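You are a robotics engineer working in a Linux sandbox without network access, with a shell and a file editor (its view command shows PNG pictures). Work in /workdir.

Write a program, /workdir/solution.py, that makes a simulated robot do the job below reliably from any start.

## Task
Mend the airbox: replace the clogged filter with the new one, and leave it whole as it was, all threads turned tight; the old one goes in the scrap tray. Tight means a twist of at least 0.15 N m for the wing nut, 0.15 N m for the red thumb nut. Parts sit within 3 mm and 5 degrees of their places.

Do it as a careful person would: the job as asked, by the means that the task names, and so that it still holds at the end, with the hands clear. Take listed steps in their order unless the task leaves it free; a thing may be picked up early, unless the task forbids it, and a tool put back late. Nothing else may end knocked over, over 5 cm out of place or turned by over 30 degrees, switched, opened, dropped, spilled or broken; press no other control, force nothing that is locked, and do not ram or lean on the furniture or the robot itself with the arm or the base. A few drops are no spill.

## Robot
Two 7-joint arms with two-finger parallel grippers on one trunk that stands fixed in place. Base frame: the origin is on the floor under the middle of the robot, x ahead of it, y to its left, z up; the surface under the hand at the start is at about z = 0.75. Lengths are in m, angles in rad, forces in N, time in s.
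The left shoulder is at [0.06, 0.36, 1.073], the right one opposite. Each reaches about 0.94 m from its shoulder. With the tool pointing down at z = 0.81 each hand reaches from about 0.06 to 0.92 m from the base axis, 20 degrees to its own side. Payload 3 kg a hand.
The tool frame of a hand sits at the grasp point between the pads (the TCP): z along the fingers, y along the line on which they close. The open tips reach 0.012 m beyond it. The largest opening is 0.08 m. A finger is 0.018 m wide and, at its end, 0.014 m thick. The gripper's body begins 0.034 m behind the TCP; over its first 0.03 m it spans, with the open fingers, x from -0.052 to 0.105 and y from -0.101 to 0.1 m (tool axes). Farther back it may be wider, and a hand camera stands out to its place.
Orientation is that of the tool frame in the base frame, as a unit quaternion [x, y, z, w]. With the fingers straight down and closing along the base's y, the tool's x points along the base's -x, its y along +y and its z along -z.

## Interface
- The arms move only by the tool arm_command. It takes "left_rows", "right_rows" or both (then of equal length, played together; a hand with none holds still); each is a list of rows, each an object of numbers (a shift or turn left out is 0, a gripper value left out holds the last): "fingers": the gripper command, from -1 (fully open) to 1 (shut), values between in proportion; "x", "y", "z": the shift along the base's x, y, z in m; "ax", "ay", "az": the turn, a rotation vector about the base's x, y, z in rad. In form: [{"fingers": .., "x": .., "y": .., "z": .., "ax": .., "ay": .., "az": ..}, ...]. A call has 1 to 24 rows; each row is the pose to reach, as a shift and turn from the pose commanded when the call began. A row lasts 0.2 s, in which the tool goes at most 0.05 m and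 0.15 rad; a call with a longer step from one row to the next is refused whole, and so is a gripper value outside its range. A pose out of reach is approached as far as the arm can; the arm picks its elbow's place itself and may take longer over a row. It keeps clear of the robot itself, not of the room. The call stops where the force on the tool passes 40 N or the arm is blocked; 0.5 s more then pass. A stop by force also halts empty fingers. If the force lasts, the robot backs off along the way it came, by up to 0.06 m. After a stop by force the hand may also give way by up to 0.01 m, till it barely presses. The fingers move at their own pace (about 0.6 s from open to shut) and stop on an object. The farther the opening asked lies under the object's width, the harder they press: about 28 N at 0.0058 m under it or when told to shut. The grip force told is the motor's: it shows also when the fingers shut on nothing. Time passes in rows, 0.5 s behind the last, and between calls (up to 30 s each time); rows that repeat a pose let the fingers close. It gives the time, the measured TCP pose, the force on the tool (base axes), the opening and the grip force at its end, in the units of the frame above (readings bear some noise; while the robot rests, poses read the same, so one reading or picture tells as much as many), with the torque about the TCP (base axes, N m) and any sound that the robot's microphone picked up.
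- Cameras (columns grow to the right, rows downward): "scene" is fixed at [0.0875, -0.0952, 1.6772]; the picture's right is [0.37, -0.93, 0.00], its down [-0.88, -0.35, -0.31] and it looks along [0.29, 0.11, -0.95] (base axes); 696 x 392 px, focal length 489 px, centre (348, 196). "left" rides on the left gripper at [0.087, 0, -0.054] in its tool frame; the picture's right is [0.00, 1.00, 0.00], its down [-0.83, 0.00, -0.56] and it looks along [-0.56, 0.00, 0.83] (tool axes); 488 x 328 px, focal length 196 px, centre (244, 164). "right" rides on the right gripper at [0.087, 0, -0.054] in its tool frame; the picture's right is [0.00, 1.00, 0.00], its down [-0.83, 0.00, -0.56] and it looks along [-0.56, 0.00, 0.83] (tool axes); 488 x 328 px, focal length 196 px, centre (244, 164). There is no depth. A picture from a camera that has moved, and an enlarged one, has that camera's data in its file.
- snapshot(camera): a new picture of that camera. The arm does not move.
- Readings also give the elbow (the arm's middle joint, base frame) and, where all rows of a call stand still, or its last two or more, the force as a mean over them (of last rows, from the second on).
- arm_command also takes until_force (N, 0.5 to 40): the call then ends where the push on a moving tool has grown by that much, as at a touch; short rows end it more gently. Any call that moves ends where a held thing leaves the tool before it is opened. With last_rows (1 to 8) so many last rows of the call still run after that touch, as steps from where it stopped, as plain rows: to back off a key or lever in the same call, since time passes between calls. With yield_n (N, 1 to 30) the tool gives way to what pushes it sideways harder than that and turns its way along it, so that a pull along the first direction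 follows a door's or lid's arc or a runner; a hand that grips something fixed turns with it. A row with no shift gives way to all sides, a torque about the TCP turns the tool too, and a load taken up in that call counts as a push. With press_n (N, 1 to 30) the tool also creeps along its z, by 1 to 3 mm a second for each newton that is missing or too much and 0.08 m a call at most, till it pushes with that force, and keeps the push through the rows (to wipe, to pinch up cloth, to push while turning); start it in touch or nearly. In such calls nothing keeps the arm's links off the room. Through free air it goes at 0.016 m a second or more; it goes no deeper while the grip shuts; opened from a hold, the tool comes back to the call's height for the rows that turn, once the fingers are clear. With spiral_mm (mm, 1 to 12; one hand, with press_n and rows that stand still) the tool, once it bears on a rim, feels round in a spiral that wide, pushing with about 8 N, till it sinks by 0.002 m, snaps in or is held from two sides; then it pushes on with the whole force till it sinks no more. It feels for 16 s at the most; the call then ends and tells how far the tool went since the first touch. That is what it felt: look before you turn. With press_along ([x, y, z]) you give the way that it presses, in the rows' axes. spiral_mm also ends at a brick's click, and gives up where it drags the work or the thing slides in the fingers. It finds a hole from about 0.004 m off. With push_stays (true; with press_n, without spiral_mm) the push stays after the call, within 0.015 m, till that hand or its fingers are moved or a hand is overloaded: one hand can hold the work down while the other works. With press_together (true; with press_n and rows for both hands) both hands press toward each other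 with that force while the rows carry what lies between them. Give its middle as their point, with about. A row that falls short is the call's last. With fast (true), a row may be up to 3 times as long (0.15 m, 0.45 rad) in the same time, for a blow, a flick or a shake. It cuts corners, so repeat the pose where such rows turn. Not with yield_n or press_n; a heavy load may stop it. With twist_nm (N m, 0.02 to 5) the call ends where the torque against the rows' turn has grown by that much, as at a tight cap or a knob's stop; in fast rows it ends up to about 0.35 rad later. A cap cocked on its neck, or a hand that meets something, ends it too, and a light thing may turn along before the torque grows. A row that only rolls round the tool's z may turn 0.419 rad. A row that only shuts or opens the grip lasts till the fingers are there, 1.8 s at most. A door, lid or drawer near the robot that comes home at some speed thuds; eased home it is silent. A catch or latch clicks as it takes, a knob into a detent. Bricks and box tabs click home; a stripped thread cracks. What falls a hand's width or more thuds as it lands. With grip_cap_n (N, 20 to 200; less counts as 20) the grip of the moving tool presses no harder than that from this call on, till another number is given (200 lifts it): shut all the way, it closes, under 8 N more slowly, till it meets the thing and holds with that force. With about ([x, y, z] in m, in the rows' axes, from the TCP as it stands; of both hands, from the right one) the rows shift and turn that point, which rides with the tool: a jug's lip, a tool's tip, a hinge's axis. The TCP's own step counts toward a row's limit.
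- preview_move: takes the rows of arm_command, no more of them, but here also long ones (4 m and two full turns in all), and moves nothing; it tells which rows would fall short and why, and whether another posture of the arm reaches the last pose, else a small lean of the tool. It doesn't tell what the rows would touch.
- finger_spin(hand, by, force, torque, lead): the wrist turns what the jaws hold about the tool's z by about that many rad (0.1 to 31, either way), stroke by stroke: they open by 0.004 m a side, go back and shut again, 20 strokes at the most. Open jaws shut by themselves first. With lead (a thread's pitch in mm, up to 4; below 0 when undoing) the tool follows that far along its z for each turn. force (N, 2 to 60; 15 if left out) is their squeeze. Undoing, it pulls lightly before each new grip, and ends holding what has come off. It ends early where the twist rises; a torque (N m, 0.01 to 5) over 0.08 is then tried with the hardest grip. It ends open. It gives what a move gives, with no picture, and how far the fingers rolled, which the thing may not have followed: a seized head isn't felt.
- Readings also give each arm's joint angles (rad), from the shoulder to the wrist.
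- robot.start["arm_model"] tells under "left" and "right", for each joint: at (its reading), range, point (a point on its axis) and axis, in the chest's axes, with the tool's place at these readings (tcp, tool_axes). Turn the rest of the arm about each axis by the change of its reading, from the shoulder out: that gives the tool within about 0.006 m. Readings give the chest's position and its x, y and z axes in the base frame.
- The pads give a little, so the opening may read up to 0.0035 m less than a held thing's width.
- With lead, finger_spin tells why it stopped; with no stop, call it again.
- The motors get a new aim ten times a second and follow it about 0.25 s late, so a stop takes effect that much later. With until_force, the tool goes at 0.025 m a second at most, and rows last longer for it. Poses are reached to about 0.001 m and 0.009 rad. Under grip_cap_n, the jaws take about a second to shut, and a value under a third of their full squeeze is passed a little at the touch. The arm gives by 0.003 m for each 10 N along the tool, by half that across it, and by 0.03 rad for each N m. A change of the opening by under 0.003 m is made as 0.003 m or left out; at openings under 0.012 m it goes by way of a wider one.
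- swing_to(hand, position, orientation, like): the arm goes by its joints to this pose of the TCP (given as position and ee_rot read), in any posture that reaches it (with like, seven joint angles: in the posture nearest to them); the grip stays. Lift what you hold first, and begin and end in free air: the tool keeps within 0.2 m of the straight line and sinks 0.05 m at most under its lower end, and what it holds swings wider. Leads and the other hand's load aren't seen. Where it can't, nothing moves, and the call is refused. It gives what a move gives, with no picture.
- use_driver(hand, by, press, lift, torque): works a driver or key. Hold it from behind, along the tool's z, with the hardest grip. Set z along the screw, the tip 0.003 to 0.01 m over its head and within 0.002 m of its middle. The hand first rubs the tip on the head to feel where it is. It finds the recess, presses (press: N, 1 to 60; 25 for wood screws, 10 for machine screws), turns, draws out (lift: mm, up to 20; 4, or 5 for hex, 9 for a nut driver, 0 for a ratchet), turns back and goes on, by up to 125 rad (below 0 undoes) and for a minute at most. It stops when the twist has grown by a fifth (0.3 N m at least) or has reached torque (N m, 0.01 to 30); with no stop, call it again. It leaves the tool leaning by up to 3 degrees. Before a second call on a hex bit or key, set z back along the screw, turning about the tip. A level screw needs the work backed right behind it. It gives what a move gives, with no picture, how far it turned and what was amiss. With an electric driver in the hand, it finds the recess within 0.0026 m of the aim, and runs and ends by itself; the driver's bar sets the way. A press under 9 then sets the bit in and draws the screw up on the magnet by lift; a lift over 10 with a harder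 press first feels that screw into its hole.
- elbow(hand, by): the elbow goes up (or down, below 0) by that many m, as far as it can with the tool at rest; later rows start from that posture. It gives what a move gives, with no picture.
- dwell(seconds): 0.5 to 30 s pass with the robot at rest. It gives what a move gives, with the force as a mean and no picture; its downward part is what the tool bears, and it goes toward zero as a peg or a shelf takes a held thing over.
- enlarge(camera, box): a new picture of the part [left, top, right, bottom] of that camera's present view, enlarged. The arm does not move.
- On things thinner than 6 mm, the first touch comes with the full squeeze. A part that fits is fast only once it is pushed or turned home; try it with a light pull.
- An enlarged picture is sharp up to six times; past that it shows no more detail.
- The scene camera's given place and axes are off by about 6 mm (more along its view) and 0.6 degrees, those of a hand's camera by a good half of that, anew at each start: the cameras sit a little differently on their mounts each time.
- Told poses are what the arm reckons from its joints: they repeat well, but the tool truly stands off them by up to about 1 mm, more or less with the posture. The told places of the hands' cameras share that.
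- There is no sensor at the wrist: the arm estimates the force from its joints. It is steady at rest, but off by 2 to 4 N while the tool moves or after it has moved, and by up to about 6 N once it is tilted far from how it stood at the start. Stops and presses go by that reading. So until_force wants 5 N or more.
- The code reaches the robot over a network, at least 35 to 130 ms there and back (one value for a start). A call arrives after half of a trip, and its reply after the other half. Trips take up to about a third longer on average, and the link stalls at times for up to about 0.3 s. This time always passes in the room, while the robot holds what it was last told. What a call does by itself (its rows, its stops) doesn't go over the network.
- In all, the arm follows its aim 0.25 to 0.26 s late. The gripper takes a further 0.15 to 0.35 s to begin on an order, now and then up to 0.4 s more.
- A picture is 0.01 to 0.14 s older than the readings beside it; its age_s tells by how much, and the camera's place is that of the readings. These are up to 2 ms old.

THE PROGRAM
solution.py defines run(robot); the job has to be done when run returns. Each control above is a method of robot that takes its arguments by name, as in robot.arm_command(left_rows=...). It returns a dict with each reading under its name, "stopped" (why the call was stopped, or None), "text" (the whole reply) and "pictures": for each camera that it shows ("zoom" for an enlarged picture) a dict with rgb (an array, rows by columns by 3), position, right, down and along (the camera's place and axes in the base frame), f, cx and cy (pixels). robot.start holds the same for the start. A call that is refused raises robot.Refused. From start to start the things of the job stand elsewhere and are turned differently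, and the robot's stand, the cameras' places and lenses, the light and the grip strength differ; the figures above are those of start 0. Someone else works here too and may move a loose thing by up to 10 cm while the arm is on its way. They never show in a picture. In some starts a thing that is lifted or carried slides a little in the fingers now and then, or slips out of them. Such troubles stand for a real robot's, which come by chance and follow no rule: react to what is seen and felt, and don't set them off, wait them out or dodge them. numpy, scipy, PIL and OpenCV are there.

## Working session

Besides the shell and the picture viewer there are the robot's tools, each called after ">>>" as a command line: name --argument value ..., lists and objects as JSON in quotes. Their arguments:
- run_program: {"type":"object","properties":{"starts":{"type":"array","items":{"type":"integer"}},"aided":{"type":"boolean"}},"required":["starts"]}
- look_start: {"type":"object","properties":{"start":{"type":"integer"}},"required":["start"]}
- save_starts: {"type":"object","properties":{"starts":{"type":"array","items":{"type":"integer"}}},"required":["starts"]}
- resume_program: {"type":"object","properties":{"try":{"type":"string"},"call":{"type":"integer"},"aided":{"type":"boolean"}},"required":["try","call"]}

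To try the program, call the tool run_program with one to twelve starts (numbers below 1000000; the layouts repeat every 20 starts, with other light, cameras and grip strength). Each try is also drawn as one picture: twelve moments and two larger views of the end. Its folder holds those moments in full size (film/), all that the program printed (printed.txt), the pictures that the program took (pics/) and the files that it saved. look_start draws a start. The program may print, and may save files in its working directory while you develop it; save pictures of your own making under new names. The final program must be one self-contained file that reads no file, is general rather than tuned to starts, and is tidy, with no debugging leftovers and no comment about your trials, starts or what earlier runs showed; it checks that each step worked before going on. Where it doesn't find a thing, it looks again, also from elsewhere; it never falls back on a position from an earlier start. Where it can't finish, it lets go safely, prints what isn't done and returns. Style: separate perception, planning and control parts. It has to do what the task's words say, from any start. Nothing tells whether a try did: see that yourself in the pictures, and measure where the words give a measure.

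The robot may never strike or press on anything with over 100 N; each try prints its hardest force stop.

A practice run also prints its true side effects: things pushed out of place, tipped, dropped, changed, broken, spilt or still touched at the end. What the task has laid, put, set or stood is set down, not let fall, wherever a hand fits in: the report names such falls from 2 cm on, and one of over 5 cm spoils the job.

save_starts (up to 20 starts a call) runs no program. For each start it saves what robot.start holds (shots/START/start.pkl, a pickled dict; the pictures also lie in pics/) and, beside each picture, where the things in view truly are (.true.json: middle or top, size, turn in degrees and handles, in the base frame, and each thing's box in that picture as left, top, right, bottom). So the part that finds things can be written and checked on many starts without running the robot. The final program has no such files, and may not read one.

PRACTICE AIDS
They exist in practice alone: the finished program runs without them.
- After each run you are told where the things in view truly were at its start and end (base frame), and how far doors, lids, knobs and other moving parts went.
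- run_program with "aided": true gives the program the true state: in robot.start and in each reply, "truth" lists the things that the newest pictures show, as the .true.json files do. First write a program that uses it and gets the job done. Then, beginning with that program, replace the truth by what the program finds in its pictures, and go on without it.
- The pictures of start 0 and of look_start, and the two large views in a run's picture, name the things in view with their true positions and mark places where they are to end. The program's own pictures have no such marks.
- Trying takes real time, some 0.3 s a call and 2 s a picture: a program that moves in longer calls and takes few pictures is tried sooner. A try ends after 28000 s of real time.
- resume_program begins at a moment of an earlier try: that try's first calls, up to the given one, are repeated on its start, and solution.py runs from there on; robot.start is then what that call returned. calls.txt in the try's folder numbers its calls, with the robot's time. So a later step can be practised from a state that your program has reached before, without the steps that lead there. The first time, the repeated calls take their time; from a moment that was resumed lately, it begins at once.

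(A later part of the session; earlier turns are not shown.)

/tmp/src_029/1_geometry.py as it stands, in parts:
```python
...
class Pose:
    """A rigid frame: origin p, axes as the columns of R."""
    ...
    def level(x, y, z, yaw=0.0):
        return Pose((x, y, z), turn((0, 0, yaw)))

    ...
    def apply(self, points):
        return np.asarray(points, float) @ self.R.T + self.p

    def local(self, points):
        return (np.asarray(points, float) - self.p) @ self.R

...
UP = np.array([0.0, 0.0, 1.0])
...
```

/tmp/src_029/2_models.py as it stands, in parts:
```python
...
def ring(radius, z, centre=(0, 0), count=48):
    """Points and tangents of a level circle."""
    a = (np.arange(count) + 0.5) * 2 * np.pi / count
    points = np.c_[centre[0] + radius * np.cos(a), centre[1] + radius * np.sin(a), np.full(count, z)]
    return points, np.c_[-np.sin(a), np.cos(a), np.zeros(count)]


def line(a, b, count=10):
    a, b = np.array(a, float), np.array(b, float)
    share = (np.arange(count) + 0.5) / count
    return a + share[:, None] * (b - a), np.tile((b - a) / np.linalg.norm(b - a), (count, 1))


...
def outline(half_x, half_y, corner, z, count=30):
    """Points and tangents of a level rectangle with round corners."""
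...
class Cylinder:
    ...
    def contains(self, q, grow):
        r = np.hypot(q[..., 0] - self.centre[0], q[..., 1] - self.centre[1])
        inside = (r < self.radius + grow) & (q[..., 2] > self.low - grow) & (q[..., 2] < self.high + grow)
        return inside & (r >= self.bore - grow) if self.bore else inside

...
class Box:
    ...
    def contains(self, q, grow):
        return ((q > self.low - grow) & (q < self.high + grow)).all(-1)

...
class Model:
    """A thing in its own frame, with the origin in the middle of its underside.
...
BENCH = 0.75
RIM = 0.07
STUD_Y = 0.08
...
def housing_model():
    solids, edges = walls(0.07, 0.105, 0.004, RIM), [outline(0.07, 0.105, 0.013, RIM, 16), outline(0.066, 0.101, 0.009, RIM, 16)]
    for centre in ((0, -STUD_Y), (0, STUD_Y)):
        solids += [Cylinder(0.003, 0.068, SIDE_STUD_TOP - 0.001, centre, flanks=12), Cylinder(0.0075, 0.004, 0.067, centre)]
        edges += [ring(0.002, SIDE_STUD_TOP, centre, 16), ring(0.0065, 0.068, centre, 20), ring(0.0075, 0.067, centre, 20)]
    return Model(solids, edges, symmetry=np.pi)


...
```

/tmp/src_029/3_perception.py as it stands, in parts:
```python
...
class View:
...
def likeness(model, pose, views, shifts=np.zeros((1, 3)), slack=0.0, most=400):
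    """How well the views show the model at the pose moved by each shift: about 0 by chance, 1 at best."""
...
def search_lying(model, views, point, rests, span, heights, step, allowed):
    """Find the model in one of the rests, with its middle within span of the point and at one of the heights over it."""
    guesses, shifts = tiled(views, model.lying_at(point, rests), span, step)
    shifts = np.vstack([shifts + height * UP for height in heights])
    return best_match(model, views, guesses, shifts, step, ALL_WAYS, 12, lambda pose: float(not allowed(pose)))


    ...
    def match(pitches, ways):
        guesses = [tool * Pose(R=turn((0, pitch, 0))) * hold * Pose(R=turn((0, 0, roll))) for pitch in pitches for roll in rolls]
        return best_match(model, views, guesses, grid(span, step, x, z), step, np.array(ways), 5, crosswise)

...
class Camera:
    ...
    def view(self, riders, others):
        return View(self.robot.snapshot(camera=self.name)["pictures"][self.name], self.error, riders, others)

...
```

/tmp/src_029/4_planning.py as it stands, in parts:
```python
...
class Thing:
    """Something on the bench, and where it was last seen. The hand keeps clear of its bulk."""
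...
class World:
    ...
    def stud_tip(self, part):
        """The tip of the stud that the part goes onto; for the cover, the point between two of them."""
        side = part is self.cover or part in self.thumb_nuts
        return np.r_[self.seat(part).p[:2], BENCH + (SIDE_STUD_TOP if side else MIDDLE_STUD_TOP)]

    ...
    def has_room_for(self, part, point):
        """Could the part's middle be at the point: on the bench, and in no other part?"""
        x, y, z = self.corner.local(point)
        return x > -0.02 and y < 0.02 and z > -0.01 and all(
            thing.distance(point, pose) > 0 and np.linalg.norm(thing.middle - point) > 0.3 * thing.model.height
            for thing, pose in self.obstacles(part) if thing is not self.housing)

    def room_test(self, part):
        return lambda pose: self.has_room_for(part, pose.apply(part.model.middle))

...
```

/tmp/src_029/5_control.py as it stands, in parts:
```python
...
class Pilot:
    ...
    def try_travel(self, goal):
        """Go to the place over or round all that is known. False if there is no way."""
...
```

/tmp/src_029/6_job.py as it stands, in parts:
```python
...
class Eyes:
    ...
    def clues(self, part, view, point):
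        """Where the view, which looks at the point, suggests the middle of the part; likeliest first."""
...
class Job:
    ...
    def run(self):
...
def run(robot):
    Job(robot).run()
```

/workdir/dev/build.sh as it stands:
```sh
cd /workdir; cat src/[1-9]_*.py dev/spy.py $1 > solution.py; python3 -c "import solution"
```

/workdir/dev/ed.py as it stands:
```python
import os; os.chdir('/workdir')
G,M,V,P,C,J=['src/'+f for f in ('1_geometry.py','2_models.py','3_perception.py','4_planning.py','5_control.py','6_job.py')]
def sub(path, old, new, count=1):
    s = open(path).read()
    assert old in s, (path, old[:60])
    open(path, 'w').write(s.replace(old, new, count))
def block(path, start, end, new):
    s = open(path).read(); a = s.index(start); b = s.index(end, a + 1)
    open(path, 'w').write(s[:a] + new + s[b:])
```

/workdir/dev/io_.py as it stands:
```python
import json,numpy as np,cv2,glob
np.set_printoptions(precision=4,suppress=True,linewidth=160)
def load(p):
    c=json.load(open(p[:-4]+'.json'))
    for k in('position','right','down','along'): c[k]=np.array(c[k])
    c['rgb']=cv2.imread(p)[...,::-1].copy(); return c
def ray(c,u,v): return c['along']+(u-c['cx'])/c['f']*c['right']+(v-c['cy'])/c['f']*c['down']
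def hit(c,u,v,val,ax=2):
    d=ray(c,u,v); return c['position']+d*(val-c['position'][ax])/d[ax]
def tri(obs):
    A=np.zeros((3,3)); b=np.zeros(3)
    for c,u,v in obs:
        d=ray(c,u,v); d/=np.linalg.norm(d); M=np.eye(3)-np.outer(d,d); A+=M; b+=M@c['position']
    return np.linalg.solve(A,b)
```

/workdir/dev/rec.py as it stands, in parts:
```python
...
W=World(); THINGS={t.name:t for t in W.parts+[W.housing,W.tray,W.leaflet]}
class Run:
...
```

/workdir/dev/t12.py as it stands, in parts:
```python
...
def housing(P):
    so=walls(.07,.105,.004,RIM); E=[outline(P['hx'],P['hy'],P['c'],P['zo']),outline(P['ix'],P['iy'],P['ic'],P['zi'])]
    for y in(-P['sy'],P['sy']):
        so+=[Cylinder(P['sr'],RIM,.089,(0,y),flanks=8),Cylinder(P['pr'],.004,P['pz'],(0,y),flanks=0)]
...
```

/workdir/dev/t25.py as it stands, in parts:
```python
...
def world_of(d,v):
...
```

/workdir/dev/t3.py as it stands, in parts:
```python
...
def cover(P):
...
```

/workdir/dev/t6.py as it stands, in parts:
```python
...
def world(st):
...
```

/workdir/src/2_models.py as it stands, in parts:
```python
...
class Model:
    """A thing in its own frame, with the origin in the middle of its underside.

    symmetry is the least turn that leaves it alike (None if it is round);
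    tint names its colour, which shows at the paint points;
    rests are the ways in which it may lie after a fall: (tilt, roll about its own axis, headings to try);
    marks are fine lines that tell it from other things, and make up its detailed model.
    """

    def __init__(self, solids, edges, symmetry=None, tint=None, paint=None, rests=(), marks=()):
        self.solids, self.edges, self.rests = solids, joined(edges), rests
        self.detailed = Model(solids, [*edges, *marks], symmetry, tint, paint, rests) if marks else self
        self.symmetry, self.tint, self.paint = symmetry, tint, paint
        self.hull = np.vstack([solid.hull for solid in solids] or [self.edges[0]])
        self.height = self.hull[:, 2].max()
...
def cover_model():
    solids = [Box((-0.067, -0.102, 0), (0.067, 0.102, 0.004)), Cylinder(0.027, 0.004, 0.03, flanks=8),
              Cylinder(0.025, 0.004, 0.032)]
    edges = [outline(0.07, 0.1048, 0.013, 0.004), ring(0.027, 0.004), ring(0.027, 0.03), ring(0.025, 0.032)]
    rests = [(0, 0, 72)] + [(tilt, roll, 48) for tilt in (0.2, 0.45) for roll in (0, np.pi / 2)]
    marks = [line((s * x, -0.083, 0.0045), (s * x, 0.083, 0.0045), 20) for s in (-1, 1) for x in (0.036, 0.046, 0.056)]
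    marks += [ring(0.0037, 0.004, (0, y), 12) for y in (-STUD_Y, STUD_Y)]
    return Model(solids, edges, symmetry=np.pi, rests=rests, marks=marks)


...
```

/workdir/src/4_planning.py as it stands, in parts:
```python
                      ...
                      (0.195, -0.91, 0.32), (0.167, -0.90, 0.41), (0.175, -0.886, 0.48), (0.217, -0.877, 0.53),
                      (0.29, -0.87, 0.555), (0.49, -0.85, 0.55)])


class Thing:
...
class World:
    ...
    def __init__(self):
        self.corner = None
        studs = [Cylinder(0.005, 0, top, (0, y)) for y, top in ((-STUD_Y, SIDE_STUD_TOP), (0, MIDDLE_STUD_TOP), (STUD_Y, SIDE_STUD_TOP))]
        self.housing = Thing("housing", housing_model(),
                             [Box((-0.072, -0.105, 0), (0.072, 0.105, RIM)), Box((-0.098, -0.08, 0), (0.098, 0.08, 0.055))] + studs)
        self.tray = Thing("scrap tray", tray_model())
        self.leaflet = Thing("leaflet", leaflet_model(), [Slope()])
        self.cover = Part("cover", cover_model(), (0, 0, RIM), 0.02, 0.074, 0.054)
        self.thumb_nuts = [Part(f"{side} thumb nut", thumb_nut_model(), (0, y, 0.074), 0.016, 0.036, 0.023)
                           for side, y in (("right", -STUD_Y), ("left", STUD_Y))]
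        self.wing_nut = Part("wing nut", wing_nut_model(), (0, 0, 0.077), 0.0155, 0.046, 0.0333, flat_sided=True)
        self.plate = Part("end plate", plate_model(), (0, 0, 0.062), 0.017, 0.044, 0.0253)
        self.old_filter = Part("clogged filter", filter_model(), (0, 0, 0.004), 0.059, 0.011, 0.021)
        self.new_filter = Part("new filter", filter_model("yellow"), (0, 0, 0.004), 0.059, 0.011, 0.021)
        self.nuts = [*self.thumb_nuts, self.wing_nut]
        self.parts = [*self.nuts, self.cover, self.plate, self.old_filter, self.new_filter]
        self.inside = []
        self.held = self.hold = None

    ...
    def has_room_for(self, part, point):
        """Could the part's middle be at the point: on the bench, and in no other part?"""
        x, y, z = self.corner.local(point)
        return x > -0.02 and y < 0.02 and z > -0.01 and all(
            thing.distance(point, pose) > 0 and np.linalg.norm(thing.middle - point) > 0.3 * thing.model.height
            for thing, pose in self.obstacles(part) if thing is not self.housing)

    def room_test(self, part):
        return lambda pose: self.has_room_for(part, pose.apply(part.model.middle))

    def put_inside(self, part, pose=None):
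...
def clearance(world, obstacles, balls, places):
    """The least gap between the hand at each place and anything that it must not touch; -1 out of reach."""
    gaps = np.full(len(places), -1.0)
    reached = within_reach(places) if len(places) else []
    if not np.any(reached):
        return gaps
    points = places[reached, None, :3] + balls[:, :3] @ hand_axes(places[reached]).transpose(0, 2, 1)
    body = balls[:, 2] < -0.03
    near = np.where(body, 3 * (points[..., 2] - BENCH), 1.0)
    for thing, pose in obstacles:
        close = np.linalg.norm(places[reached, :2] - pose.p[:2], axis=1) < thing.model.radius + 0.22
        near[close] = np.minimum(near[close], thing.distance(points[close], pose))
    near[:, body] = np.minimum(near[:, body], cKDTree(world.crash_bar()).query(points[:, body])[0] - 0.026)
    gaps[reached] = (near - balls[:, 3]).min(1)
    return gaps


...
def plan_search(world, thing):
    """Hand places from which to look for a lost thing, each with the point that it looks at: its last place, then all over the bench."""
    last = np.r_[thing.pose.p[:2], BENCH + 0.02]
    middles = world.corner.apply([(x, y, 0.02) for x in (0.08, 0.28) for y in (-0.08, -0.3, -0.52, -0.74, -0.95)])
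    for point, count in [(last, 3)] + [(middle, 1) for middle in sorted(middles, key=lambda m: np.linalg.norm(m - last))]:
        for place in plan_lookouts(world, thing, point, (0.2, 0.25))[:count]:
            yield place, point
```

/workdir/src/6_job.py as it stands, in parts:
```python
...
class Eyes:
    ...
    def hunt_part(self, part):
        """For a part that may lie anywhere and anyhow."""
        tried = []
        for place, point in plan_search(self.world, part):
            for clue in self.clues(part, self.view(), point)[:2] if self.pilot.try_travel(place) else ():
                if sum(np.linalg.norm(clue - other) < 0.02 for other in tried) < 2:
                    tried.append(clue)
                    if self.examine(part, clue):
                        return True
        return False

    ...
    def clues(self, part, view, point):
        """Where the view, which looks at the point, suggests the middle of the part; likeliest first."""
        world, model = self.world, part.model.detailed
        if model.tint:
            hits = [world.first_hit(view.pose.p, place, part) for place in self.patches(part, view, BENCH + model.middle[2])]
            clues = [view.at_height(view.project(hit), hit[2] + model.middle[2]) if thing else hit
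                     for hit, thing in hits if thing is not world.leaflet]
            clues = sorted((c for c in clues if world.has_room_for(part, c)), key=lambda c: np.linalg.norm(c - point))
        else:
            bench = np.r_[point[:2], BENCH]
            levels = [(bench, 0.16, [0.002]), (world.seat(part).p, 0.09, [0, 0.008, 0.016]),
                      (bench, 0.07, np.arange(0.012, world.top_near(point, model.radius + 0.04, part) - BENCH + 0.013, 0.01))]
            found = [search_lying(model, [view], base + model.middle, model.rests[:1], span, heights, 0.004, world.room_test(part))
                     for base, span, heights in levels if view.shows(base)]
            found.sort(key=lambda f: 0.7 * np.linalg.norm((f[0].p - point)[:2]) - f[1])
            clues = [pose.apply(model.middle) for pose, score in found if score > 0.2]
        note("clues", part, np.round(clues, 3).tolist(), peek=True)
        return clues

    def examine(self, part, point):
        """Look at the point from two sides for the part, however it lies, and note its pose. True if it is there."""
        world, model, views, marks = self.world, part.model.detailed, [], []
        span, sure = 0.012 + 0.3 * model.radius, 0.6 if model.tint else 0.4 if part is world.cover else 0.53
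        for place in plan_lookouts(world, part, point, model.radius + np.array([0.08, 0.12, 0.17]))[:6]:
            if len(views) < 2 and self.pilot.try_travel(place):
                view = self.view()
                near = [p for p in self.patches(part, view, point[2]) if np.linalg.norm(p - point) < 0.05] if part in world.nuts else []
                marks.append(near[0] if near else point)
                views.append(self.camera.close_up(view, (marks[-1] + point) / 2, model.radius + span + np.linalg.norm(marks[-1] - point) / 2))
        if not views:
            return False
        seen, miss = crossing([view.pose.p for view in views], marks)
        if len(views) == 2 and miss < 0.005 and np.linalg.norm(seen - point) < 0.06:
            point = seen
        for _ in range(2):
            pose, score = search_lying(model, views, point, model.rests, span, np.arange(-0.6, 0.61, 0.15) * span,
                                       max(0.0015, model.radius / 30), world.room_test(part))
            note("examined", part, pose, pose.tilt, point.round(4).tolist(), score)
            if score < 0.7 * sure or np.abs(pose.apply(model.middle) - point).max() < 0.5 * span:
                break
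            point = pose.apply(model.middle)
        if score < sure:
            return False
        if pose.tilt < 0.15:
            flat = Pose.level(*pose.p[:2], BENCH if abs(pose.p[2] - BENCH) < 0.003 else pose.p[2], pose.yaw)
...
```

View /tmp/a.png

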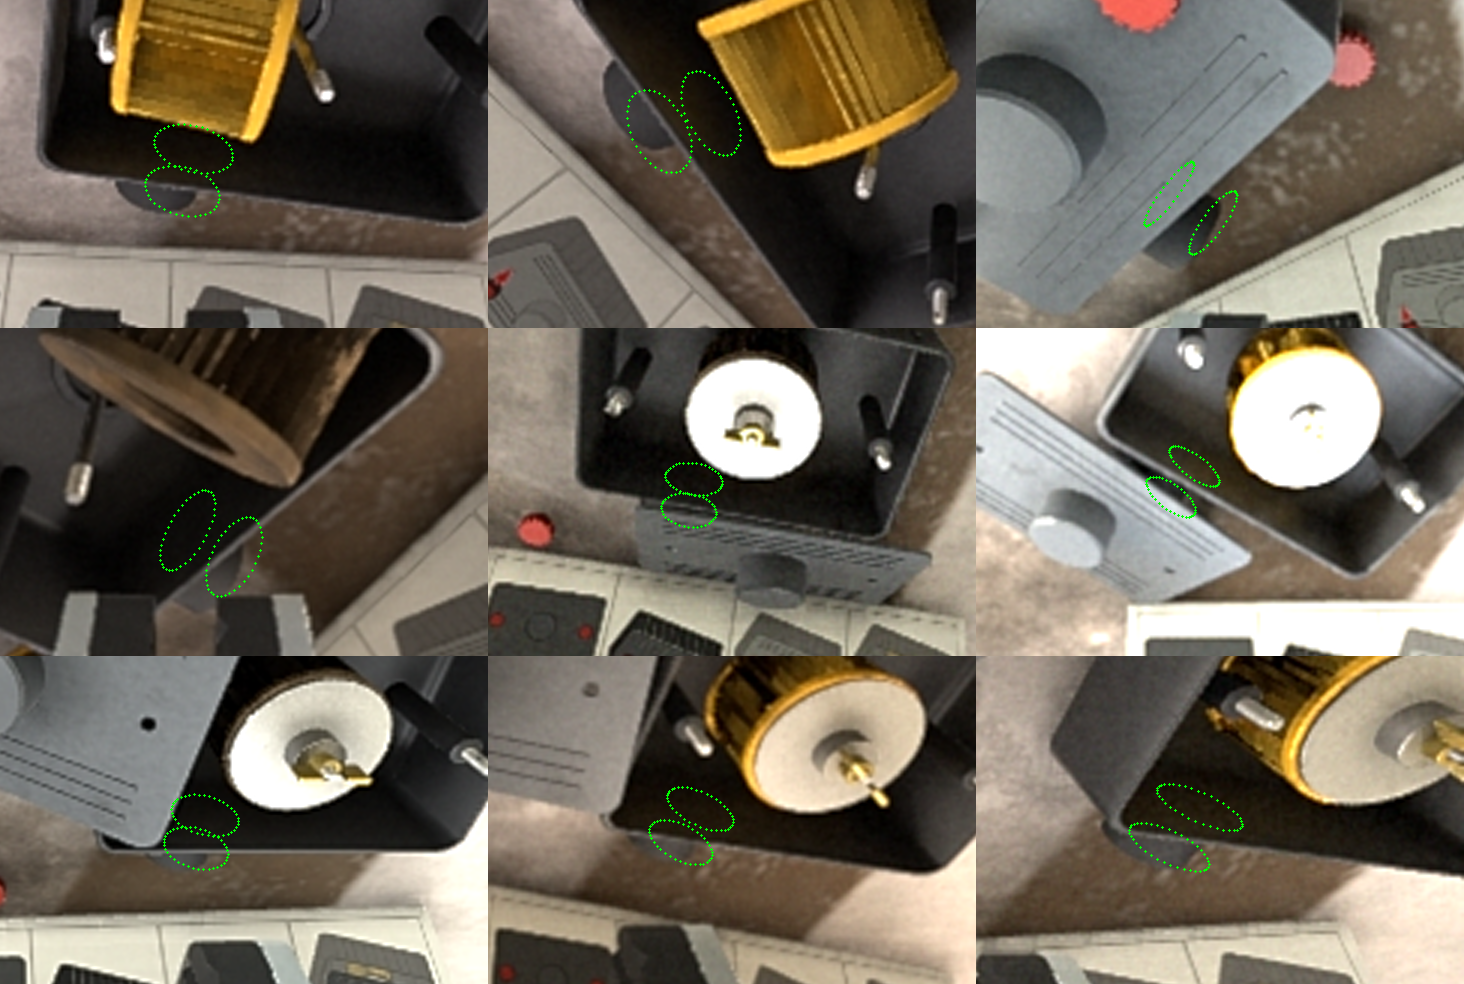

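```bash
cd /workdir; python3 - <<'EOF'
import sys; sys.path.insert(0,'dev')
from ed import *
sub(P,'''                      (0.29, -0.87, 0.555), (0.49, -0.85, 0.55)])
''','''                      (0.29, -0.87, 0.555), (0.49, -0.85, 0.55)])
WORK_AREA = (0.6, -1.0)  # how far back and to the right of that corner the hand may go
''')
sub(P,'''        self.housing = Thing("housing", housing_model(),
                             [Box((-0.072, -0.105, 0), (0.072, 0.105, RIM)), Box((-0.098, -0.08, 0), (0.098, 0.08, 0.055))] + studs)
''','''        spouts = [Box((0, -0.02 * side, 0.012), (0.098 * side, -0.066 * side, 0.058)) for side in (-1, 1)]
        self.housing = Thing("housing", housing_model(), [Box((-0.072, -0.105, 0), (0.072, 0.105, RIM)), *spouts, *studs])
''')
sub(P,'''        return x > -0.02 and y < 0.02 and z > -0.01 and all(
''','''        return -0.02 < x < WORK_AREA[0] and WORK_AREA[1] < y < 0.02 and z > -0.01 and all(
''')
sub(P,'''    def room_test(self, part):
        return lambda pose: self.has_room_for(part, pose.apply(part.model.middle))
''','''    def could_lie(self, part, pose):
        """Has the part room at the pose, with no wall or stud of the housing going through it?"""
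        tops = self.housing.model.edges[0]
        uprights = (tops[:, None] - np.arange(0.006, 0.066, 0.003)[:, None] * UP).reshape(-1, 3)
        pierced = np.any(part.model.solids[0].contains(pose.local(self.housing.pose.apply(uprights)) * (1.15, 1.15, 1), 0.0))
        seated = np.linalg.norm((pose.p - self.stud_tip(part))[:2]) < 0.006 and pose.tilt < 0.2
        return (seated or part in self.nuts or not pierced) and self.has_room_for(part, pose.apply(part.model.middle))
''')
sub(P,'''    near = np.where(body, 3 * (points[..., 2] - BENCH), 1.0)
''','''    x, y, z = np.moveaxis(world.corner.local(points), -1, 0)
    near = np.min([np.where(body, 3 * z, 1.0), WORK_AREA[0] - x, y - WORK_AREA[1]], axis=0)
''')
sub(P,"for y in (-0.08, -0.3, -0.52, -0.74, -0.95)]","for y in (-0.08, -0.3, -0.52, -0.74)]")
sub(J,'''            found = [search_lying(model, [view], base + model.middle, model.rests[:1], span, heights, 0.004, world.room_test(part))
''','''            found = [search_lying(model, [view], base + model.middle, model.rests[:1], span, heights, 0.004,
                                  lambda pose: world.has_room_for(part, pose.apply(model.middle)))
''')
sub(J,"max(0.0015, model.radius / 30), world.room_test(part))","max(0.0015, model.radius / 30), partial(world.could_lie, part))")
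sub(J,'''            for clue in self.clues(part, self.view(), point)[:2] if self.pilot.try_travel(place) else ():
                if sum(np.linalg.norm(clue - other) < 0.02 for other in tried) < 2:
''','''            for clue in self.clues(part, self.view(), point)[:3] if self.pilot.try_travel(place) else ():
                if sum(np.linalg.norm(clue - other) < 0.016 + 0.3 * part.model.radius for other in tried) < 2:
''')
EOF
sh dev/build.sh; cat dev/t25.py
```

```text
# re-run examine on recorded views
from rec import *; from st import state; import sys,time
np.set_printoptions(precision=0, suppress=True, linewidth=200)
def world_of(d,v):
    w=state(d.split('/')[1]); T={t.name:t for t in w.parts+[w.housing,w.tray,w.leaflet]}
    for t in T.values(): t.pose=None; t.model=THINGS[t.name].model
    for n,p,R in v.rec['others']: T[n].pose=Pose(p,R)
    return w,T
if __name__=='__main__':
  for d in [d for a in sys.argv[2:] for d in sorted(glob.glob('runs/'+a))]:
    r=Run(d); out=[]
    for l in r.log:
        m=re.match(r'examined c(\d+) (.*?) at(\[.*?\]).*(\[[^\[]*\]) ([-\d.]+)$',l)
        if not m or not re.search(sys.argv[1],m[2]): continue
        tags=[t for t in sorted(r.R) if t<=int(m[1]) and 'zoom' in r.F[t]][-2:]; vs=[r.view(t) for t in tags]; w,T=world_of(d,vs[-1]); part=T[m[2]]; model=part.model; point=np.array(eval(m[4]))
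        span=0.012+0.3*model.radius; t0=time.time()
        pose,score=search_lying(model,vs,point,model.rests,span,np.arange(-0.6,0.61,0.15)*span,max(0.0015,model.radius/30),w.room_test(part))
        key='thumb' if 'thumb' in part.name else part.name; c=[t for t in vs[-1].rec['truth'] if key in t['name'] and 'centre' in t]
        t=min(c,key=lambda t:np.linalg.norm(np.array(t['centre'])-point),default=None)
        out.append(f"{m[2][:7]}c{m[1]} {float(m[5]):.2f}>{score:.2f}"+(f"(sp{np.mean([spill(model,pose,v) for v in vs]):.2f})" if model.tint else '')+(f" e{np.linalg.norm(pose.apply(model.middle)-t['centre'])*1e3:.0f} d{np.linalg.norm(point-t['centre'])*1e3:.0f} t{np.degrees(pose.tilt):.0f}/{t['tilt']}" if t else ''))
    print(d[-2:],' | '.join(out),flush=True)
```

```bash
cd /workdir; sed -i 's/w.room_test(part)/partial(w.could_lie,part)/; s/model=part.model;/model=part.model.detailed;/' dev/t25.py; cd dev; cat bundle.py | head -20; cd ..; (python3 dev/t25.py 'cover|plate' '029_start6*' > /tmp/o1 &  python3 dev/t25.py 'cover|plate' '029_start7*' 028_start52 > /tmp/o2; wait); cat /tmp/o1 /tmp/o2 | sed 's/cover//g'
```

```text
import sys,glob; sys.path.insert(0,'/workdir/dev')
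from io_ import *; from percept import *; from viz import *
MOUNT=Pose((0.0866,0,-0.0536),np.array([[0,1,0],[-0.8259,0,-0.5638],[-0.5638,0,0.8259]]).T)
def mk(p,err=None,w=0.08):
    v=View(load(p),err); v.tool=v.told*MOUNT.inverse(); v.blockers=[(fingers_model(w),v.tool)]; v.riders=list(v.blockers); return v
def bundle(views,scene,P,free,rounds=((0.002,0.0015,0.001),(0.0007,0.0005,0.0004,0.0003),(0.0003,0.0002,0.0002))):
    """scene(P,i,view)->[(model,pose)]; P has ex,ey,ez,rx,ry,rz,fs"""
    f0=[v.f for v in views]
    def setcam(P):
        e=Pose((P['ex'],P['ey'],P['ez']),turn((P['rx'],P['ry'],P['rz'])))
        for v,f in zip(views,f0): v.pose=v.told*e; v.f=f*(1+P.get('fs',0))
    def alle(m,p,v): return joined([m.edges]+[f for s in m.solids for f in s.flanks(p.local(v.pose.p))])
    for rs in rounds:
        setcam(P); masks=[]
        for i,v in enumerate(views):
            items=scene(P,i,v); mm=[]
            for m,p in items:
                pts,_=alle(m,p,v); w=p.apply(pts); k=v.shows(w)&~m.hides(p,w,v.pose.p,-0.0003)
                for o,q in items+v.blockers:
                    if o is not m: k&=~o.hides(q,w,v.pose.p,0.0004 if (o,q) in v.blockers else -0.0002)
Still running in the background as job /tmp/bash_jobs.1000/2b8e65dd1e5c (pid 9233).
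```

```bash
cd /workdir; cat /tmp/o1 /tmp/o2 | sed 's/cover//g'; ps aux | grep t25 | head -3
```

```text
64 c481 0.49>0.49 e1 d1 t5/5
65 
66 end plac263 0.87>0.87 e1 d4 t0/0
67 
68 
69 c173 0.34>0.29 e162 d198 t1/30 | c173 0.33>0.27 e158 d162 t26/30 | c180 0.33>0.29 e154 d173 t25/30 | c191 0.35>0.31 e161 d160 t4/30 | c191 0.34>0.31 e153 d160 t13/30 | c198 0.34>0.27 e159 d154 t27/30 | c198 0.36>0.18 e156 d156 t2/30 | c210 0.30>0.25 e165 d116 t28/30 | c210 0.33>0.24 e154 d143 t27/30 | c217 0.34>0.25 e151 d121 t25/30 | c217 0.34>0.19 e156 d156 t1/30 | c228 0.40>0.40 e5 d65 t25/30 | c228 0.59>0.59 e2 d4 t30/30 | c273 0.69>0.69 e1 d2 t0/0
70 c243 0.51>0.51 e1 d2 t11/10 | c276 0.46>0.46 e1 d1 t0/0
71 end plac258 0.76>0.76 e1 d1 t0/0
72 c497 0.51>0.51 e1 d2 t0/0 | c524 0.53>0.53 e0 d1 t0/0 | c552 0.59>0.60 e2 d2 t13/14 | c580 0.71>0.71 e0 d1 t0/0 | c614 0.29>0.28 e158 d138 t4/26 | c614 0.42>0.36 e163 d158 t10/26 | c630 0.38>0.37 e176 d209 t1/26 | c630 0.37>0.31 e173 d178 t26/26 | c637 0.36>0.36 e175 d196 t1/26 | c648 0.38>0.34 e168 d149 t3/26 | c648 0.37>0.34 e165 d168 t11/26 | c655 0.31>0.28 e167 d158 t26/26 | c667 0.34>0.35 e170 d169 t2/26 | c667 0.38>0.28 e168 d165 t25/26 | c675 0.36>0.17 e238 d172 t10/26 | c675 0.35>0.18 e207 d163 t11/26 | c687 0.35>0.35 e182 d242 t1/26 | c687 0.35>0.38 e179 d182 t2/26 | c694 0.32>0.26 e171 d196 t25/26 | c705 0.34>0.27 e176 d192 t4/26 | c705 0.36>0.29 e172 d168 t24/26 | c712 0.20>0.22 e139 d99 t28/26 | c723 0.22>0.22 e165 d174 t9/26 | c730 0.18>0.16 e136 d161 t25/26 | c741 0.66>0.66 e1 d3 t26/26 | c778 0.72>0.72 e1 d1 t0/0
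73 c173 0.66>0.66 e1 d5 t26/26 | c209 0.67>0.67 e1 d0 t0/0
74 
75 c487 0.62>0.62 e0 d3 t19/18 | c516 0.63>0.36 e62 d1 t20/0
agent     9465  0.0  0.0   4320  2620 ?        S    06:55   0:00 grep t25
```

```bash
cd /workdir; pkill -f t25.py; cat > dev/t30.py <<'EOF'
from t25 import *
import cProfile,pstats
knob=Model(W.cover.model.solids,[ring(0.027,0.004),ring(0.027,0.03),ring(0.025,0.032)])
for a in sys.argv[1:]:
    run,*tags=a.split(':'); r=Run(run); d=r.d
    for l in r.log:
        m=re.match(r'examined c(\d+) (.*?) at(\[.*?\]).*(\[[^\[]*\]) ([-\d.]+)$',l)
        if not m or m[1] not in tags: continue
        tg=[t for t in sorted(r.R) if t<=int(m[1]) and 'zoom' in r.F[t]][-2:]; vs=[r.view(t) for t in tg]; w,T=world_of(d,vs[-1]); part=T[m[2]]; model=part.model.detailed; point=np.array(eval(m[4]))
        span=0.012+0.3*model.radius; t0=time.time()
        pose,score=search_lying(model,vs,point,model.rests,span,np.arange(-0.6,0.61,0.15)*span,max(0.0015,model.radius/30),partial(w.could_lie,part))
        for v in vs: v.blockers=[b for b in v.blockers if b[0] is not part.model]
        print(run[-2:],m[1],f"{float(m[5]):.2f}>{score:.2f} knob {likeness(knob,pose,vs)[0]:.2f} z{pose.p[2]:.3f} t{np.degrees(pose.tilt):.0f} {time.time()-t0:.0f}s",w.could_lie(part,Pose.level(*eval(m[3]),0)),w.has_room_for(part,point),flush=True)
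EOF
(python3 dev/t30.py 029_start75:516:487 029_start72:630:687:497:524 > /tmp/o1 & python3 dev/t30.py 029_start64:481 029_start70:243:276 029_start72:637:614:552 > /tmp/o2; wait); cat /tmp/o1 /tmp/o2
```

```text
75 487 0.62>0.62 knob 0.61 z0.786 t19 29s True True
75 516 0.63>0.36 knob 0.24 z0.785 t20 30s True True
72 497 0.51>0.51 knob 0.71 z0.750 t0 30s True True
72 524 0.53>0.53 knob 0.73 z0.750 t0 31s True True
72 630 0.38>0.37 knob 0.38 z0.835 t1 30s False True
72 630 0.37>0.31 knob 0.34 z0.827 t26 31s False True
72 687 0.35>0.35 knob 0.25 z0.847 t1 32s True True
72 687 0.35>0.38 knob 0.29 z0.841 t2 30s False True
64 481 0.49>0.49 knob 0.64 z0.759 t5 30s True True
70 243 0.51>0.51 knob 0.55 z0.821 t11 32s False True
70 276 0.46>0.46 knob 0.60 z0.750 t0 30s True True
72 552 0.59>0.60 knob 0.66 z0.776 t13 30s True True
72 614 0.29>0.28 knob 0.26 z0.842 t4 30s True True
72 614 0.42>0.36 knob 0.46 z0.824 t10 32s True True
72 637 0.36>0.36 knob 0.36 z0.834 t1 31s False True
```

```bash
cd /workdir; python3 - <<'EOF'
import sys; sys.path.insert(0,'dev')
from ed import *
sub(M,'''    solids = [Box((-0.067, -0.102, 0), (0.067, 0.102, 0.004)), Cylinder(0.027, 0.004, 0.03, flanks=8),
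              Cylinder(0.025, 0.004, 0.032)]
    edges = [outline(0.07, 0.1048, 0.013, 0.004), ring(0.027, 0.004), ring(0.027, 0.03), ring(0.025, 0.032)]
    rests = [(0, 0, 72)] + [(tilt, roll, 48) for tilt in (0.2, 0.45) for roll in (0, np.pi / 2)]
    marks = [line((s * x, -0.083, 0.0045), (s * x, 0.083, 0.0045), 20) for s in (-1, 1) for x in (0.036, 0.046, 0.056)]
    marks += [ring(0.0037, 0.004, (0, y), 12) for y in (-STUD_Y, STUD_Y)]
    return Model(solids, edges, symmetry=np.pi, rests=rests, marks=marks)
''','''    solids = [Box((-0.067, -0.102, 0), (0.067, 0.102, 0.004)), Cylinder(0.027, 0.004, 0.03, flanks=8),
              Cylinder(0.025, 0.004, 0.032)]
    knob = [ring(0.027, 0.004), ring(0.027, 0.03), ring(0.025, 0.032)]
    ribs = [line((s * x, -0.083, 0.0045), (s * x, 0.083, 0.0045), 20) for s in (-1, 1) for x in (0.036, 0.046, 0.056)]
    holes = [ring(0.0037, 0.004, (0, y), 12) for y in (-STUD_Y, STUD_Y)]
    rests = [(0, 0, 72)] + [(tilt, roll, 48) for tilt in (0.2, 0.45) for roll in (0, np.pi / 2)]
    return Model(solids, [outline(0.07, 0.1048, 0.013, 0.004), *knob], symmetry=np.pi, rests=rests, marks=ribs + holes + 2 * knob)
''')
sub(M,"marks are fine lines that tell it from other things, and make up its detailed model.","marks are further lines that tell it from other things, and make up its detailed model.")
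sub(J,"0.4 if part is world.cover else 0.53","0.44 if part is world.cover else 0.53")
EOF
sh dev/build.sh
(python3 dev/t30.py 029_start75:487 029_start72:630:687:497:741 028_start52:175:176:177:178 > /tmp/o1 & python3 dev/t30.py 029_start64:481 029_start70:243:276 029_start69:228 029_start72:637:614 > /tmp/o2; wait); cat /tmp/o1 /tmp/o2;  grep -h "^examined" runs/028_start52/log.txt | cut -c1-140 | head
```

```text
75 487 0.62>0.63 knob 0.61 z0.786 t19 29s True True
72 497 0.51>0.59 knob 0.71 z0.750 t0 28s True True
72 630 0.38>0.37 knob 0.41 z0.834 t13 32s False True
72 630 0.37>0.37 knob 0.41 z0.833 t12 32s False True
72 687 0.35>0.32 knob 0.35 z0.833 t2 32s True True
72 687 0.35>0.35 knob 0.35 z0.832 t2 33s False True
72 741 0.66>0.68 knob 0.69 z0.782 t26 33s False True
52 176 0.46>-0.60 knob 0.50 z0.823 t6 34s False True
52 176 0.43>0.33 knob 0.42 z0.822 t9 34s False True
64 481 0.49>0.55 knob 0.64 z0.759 t5 29s True True
70 243 0.51>0.54 knob 0.56 z0.821 t11 29s False True
70 276 0.46>0.53 knob 0.60 z0.750 t0 31s True True
69 228 0.40>0.60 knob 0.59 z0.785 t30 32s False True
69 228 0.59>0.60 knob 0.59 z0.785 t30 34s False True
72 614 0.29>0.30 knob 0.40 z0.899 t2 32s True True
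72 614 0.42>0.39 knob 0.46 z0.824 t11 33s True True
72 637 0.36>0.34 knob 0.38 z0.828 t12 36s False True
examined c176 cover at[0.482, -0.0885, 0.8209] yaw-35.5 err[-113.4    74.38   31.84] tyaw-21.0 tilt26 0.1127 [0.4776, -0.1175, 0.868] 0.4585
examined c176 cover at[0.4812, -0.0875, 0.8175] yaw-33.2 err[-113.73   74.25   28.35] tyaw-21.0 tilt26 0.1514 [0.4806, -0.0896, 0.8368] 0.43
examined c184 cover at[0.4308, -0.1109, 0.7719] yaw-90.9 err[-168.98   52.85  -18.22] tyaw-21.0 tilt26 0.3725 [0.4293, -0.1391, 0.7678] 0.29
examined c196 cover at[0.4295, -0.0522, 0.7298] yaw89.6 err[-161.07  112.08  -59.55] tyaw-21.0 tilt26 0.2163 [0.4456, -0.0275, 0.7516] 0.234
examined c203 cover at[0.494, -0.1092, 0.8435] yaw-35.3 err[-100.3    54.95   54.48] tyaw-21.0 tilt26 0.0220 [0.5204, -0.1587, 0.8672] 0.297
examined c215 cover at[0.5885, -0.1604, 0.7908] yaw-20.9 err[ 0.3 -0.4  0.2] tyaw-21.0 tilt26 0.4574 [0.5884, -0.1638, 0.7906] 0.6625
examined c250 cover at[0.6642, -0.2755, 0.7504] yaw74.8 err[ 1.24 -0.47  0.39] tyaw255.0 tilt0 0.0056 [0.6637, -0.2748, 0.766] 0.4940
examined c250 cover at[0.6642, -0.2755, 0.7503] yaw74.8 err[ 1.24 -0.44  0.35] tyaw255.0 tilt0 0.0055 [0.6642, -0.2755, 0.7664] 0.4939
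examined c260 cover at[0.664, -0.2754, 0.7502] yaw-104.9 err[ 1.05 -0.3   0.17] tyaw255.0 tilt0 0.0082 [0.6635, -0.2758, 0.7678] 0.5027
examined c260 cover at[0.664, -0.2754, 0.7502] yaw-104.9 err[ 1.04 -0.28  0.16] tyaw255.0 tilt0 0.0081 [0.664, -0.2753, 0.7662] 0.5026
```

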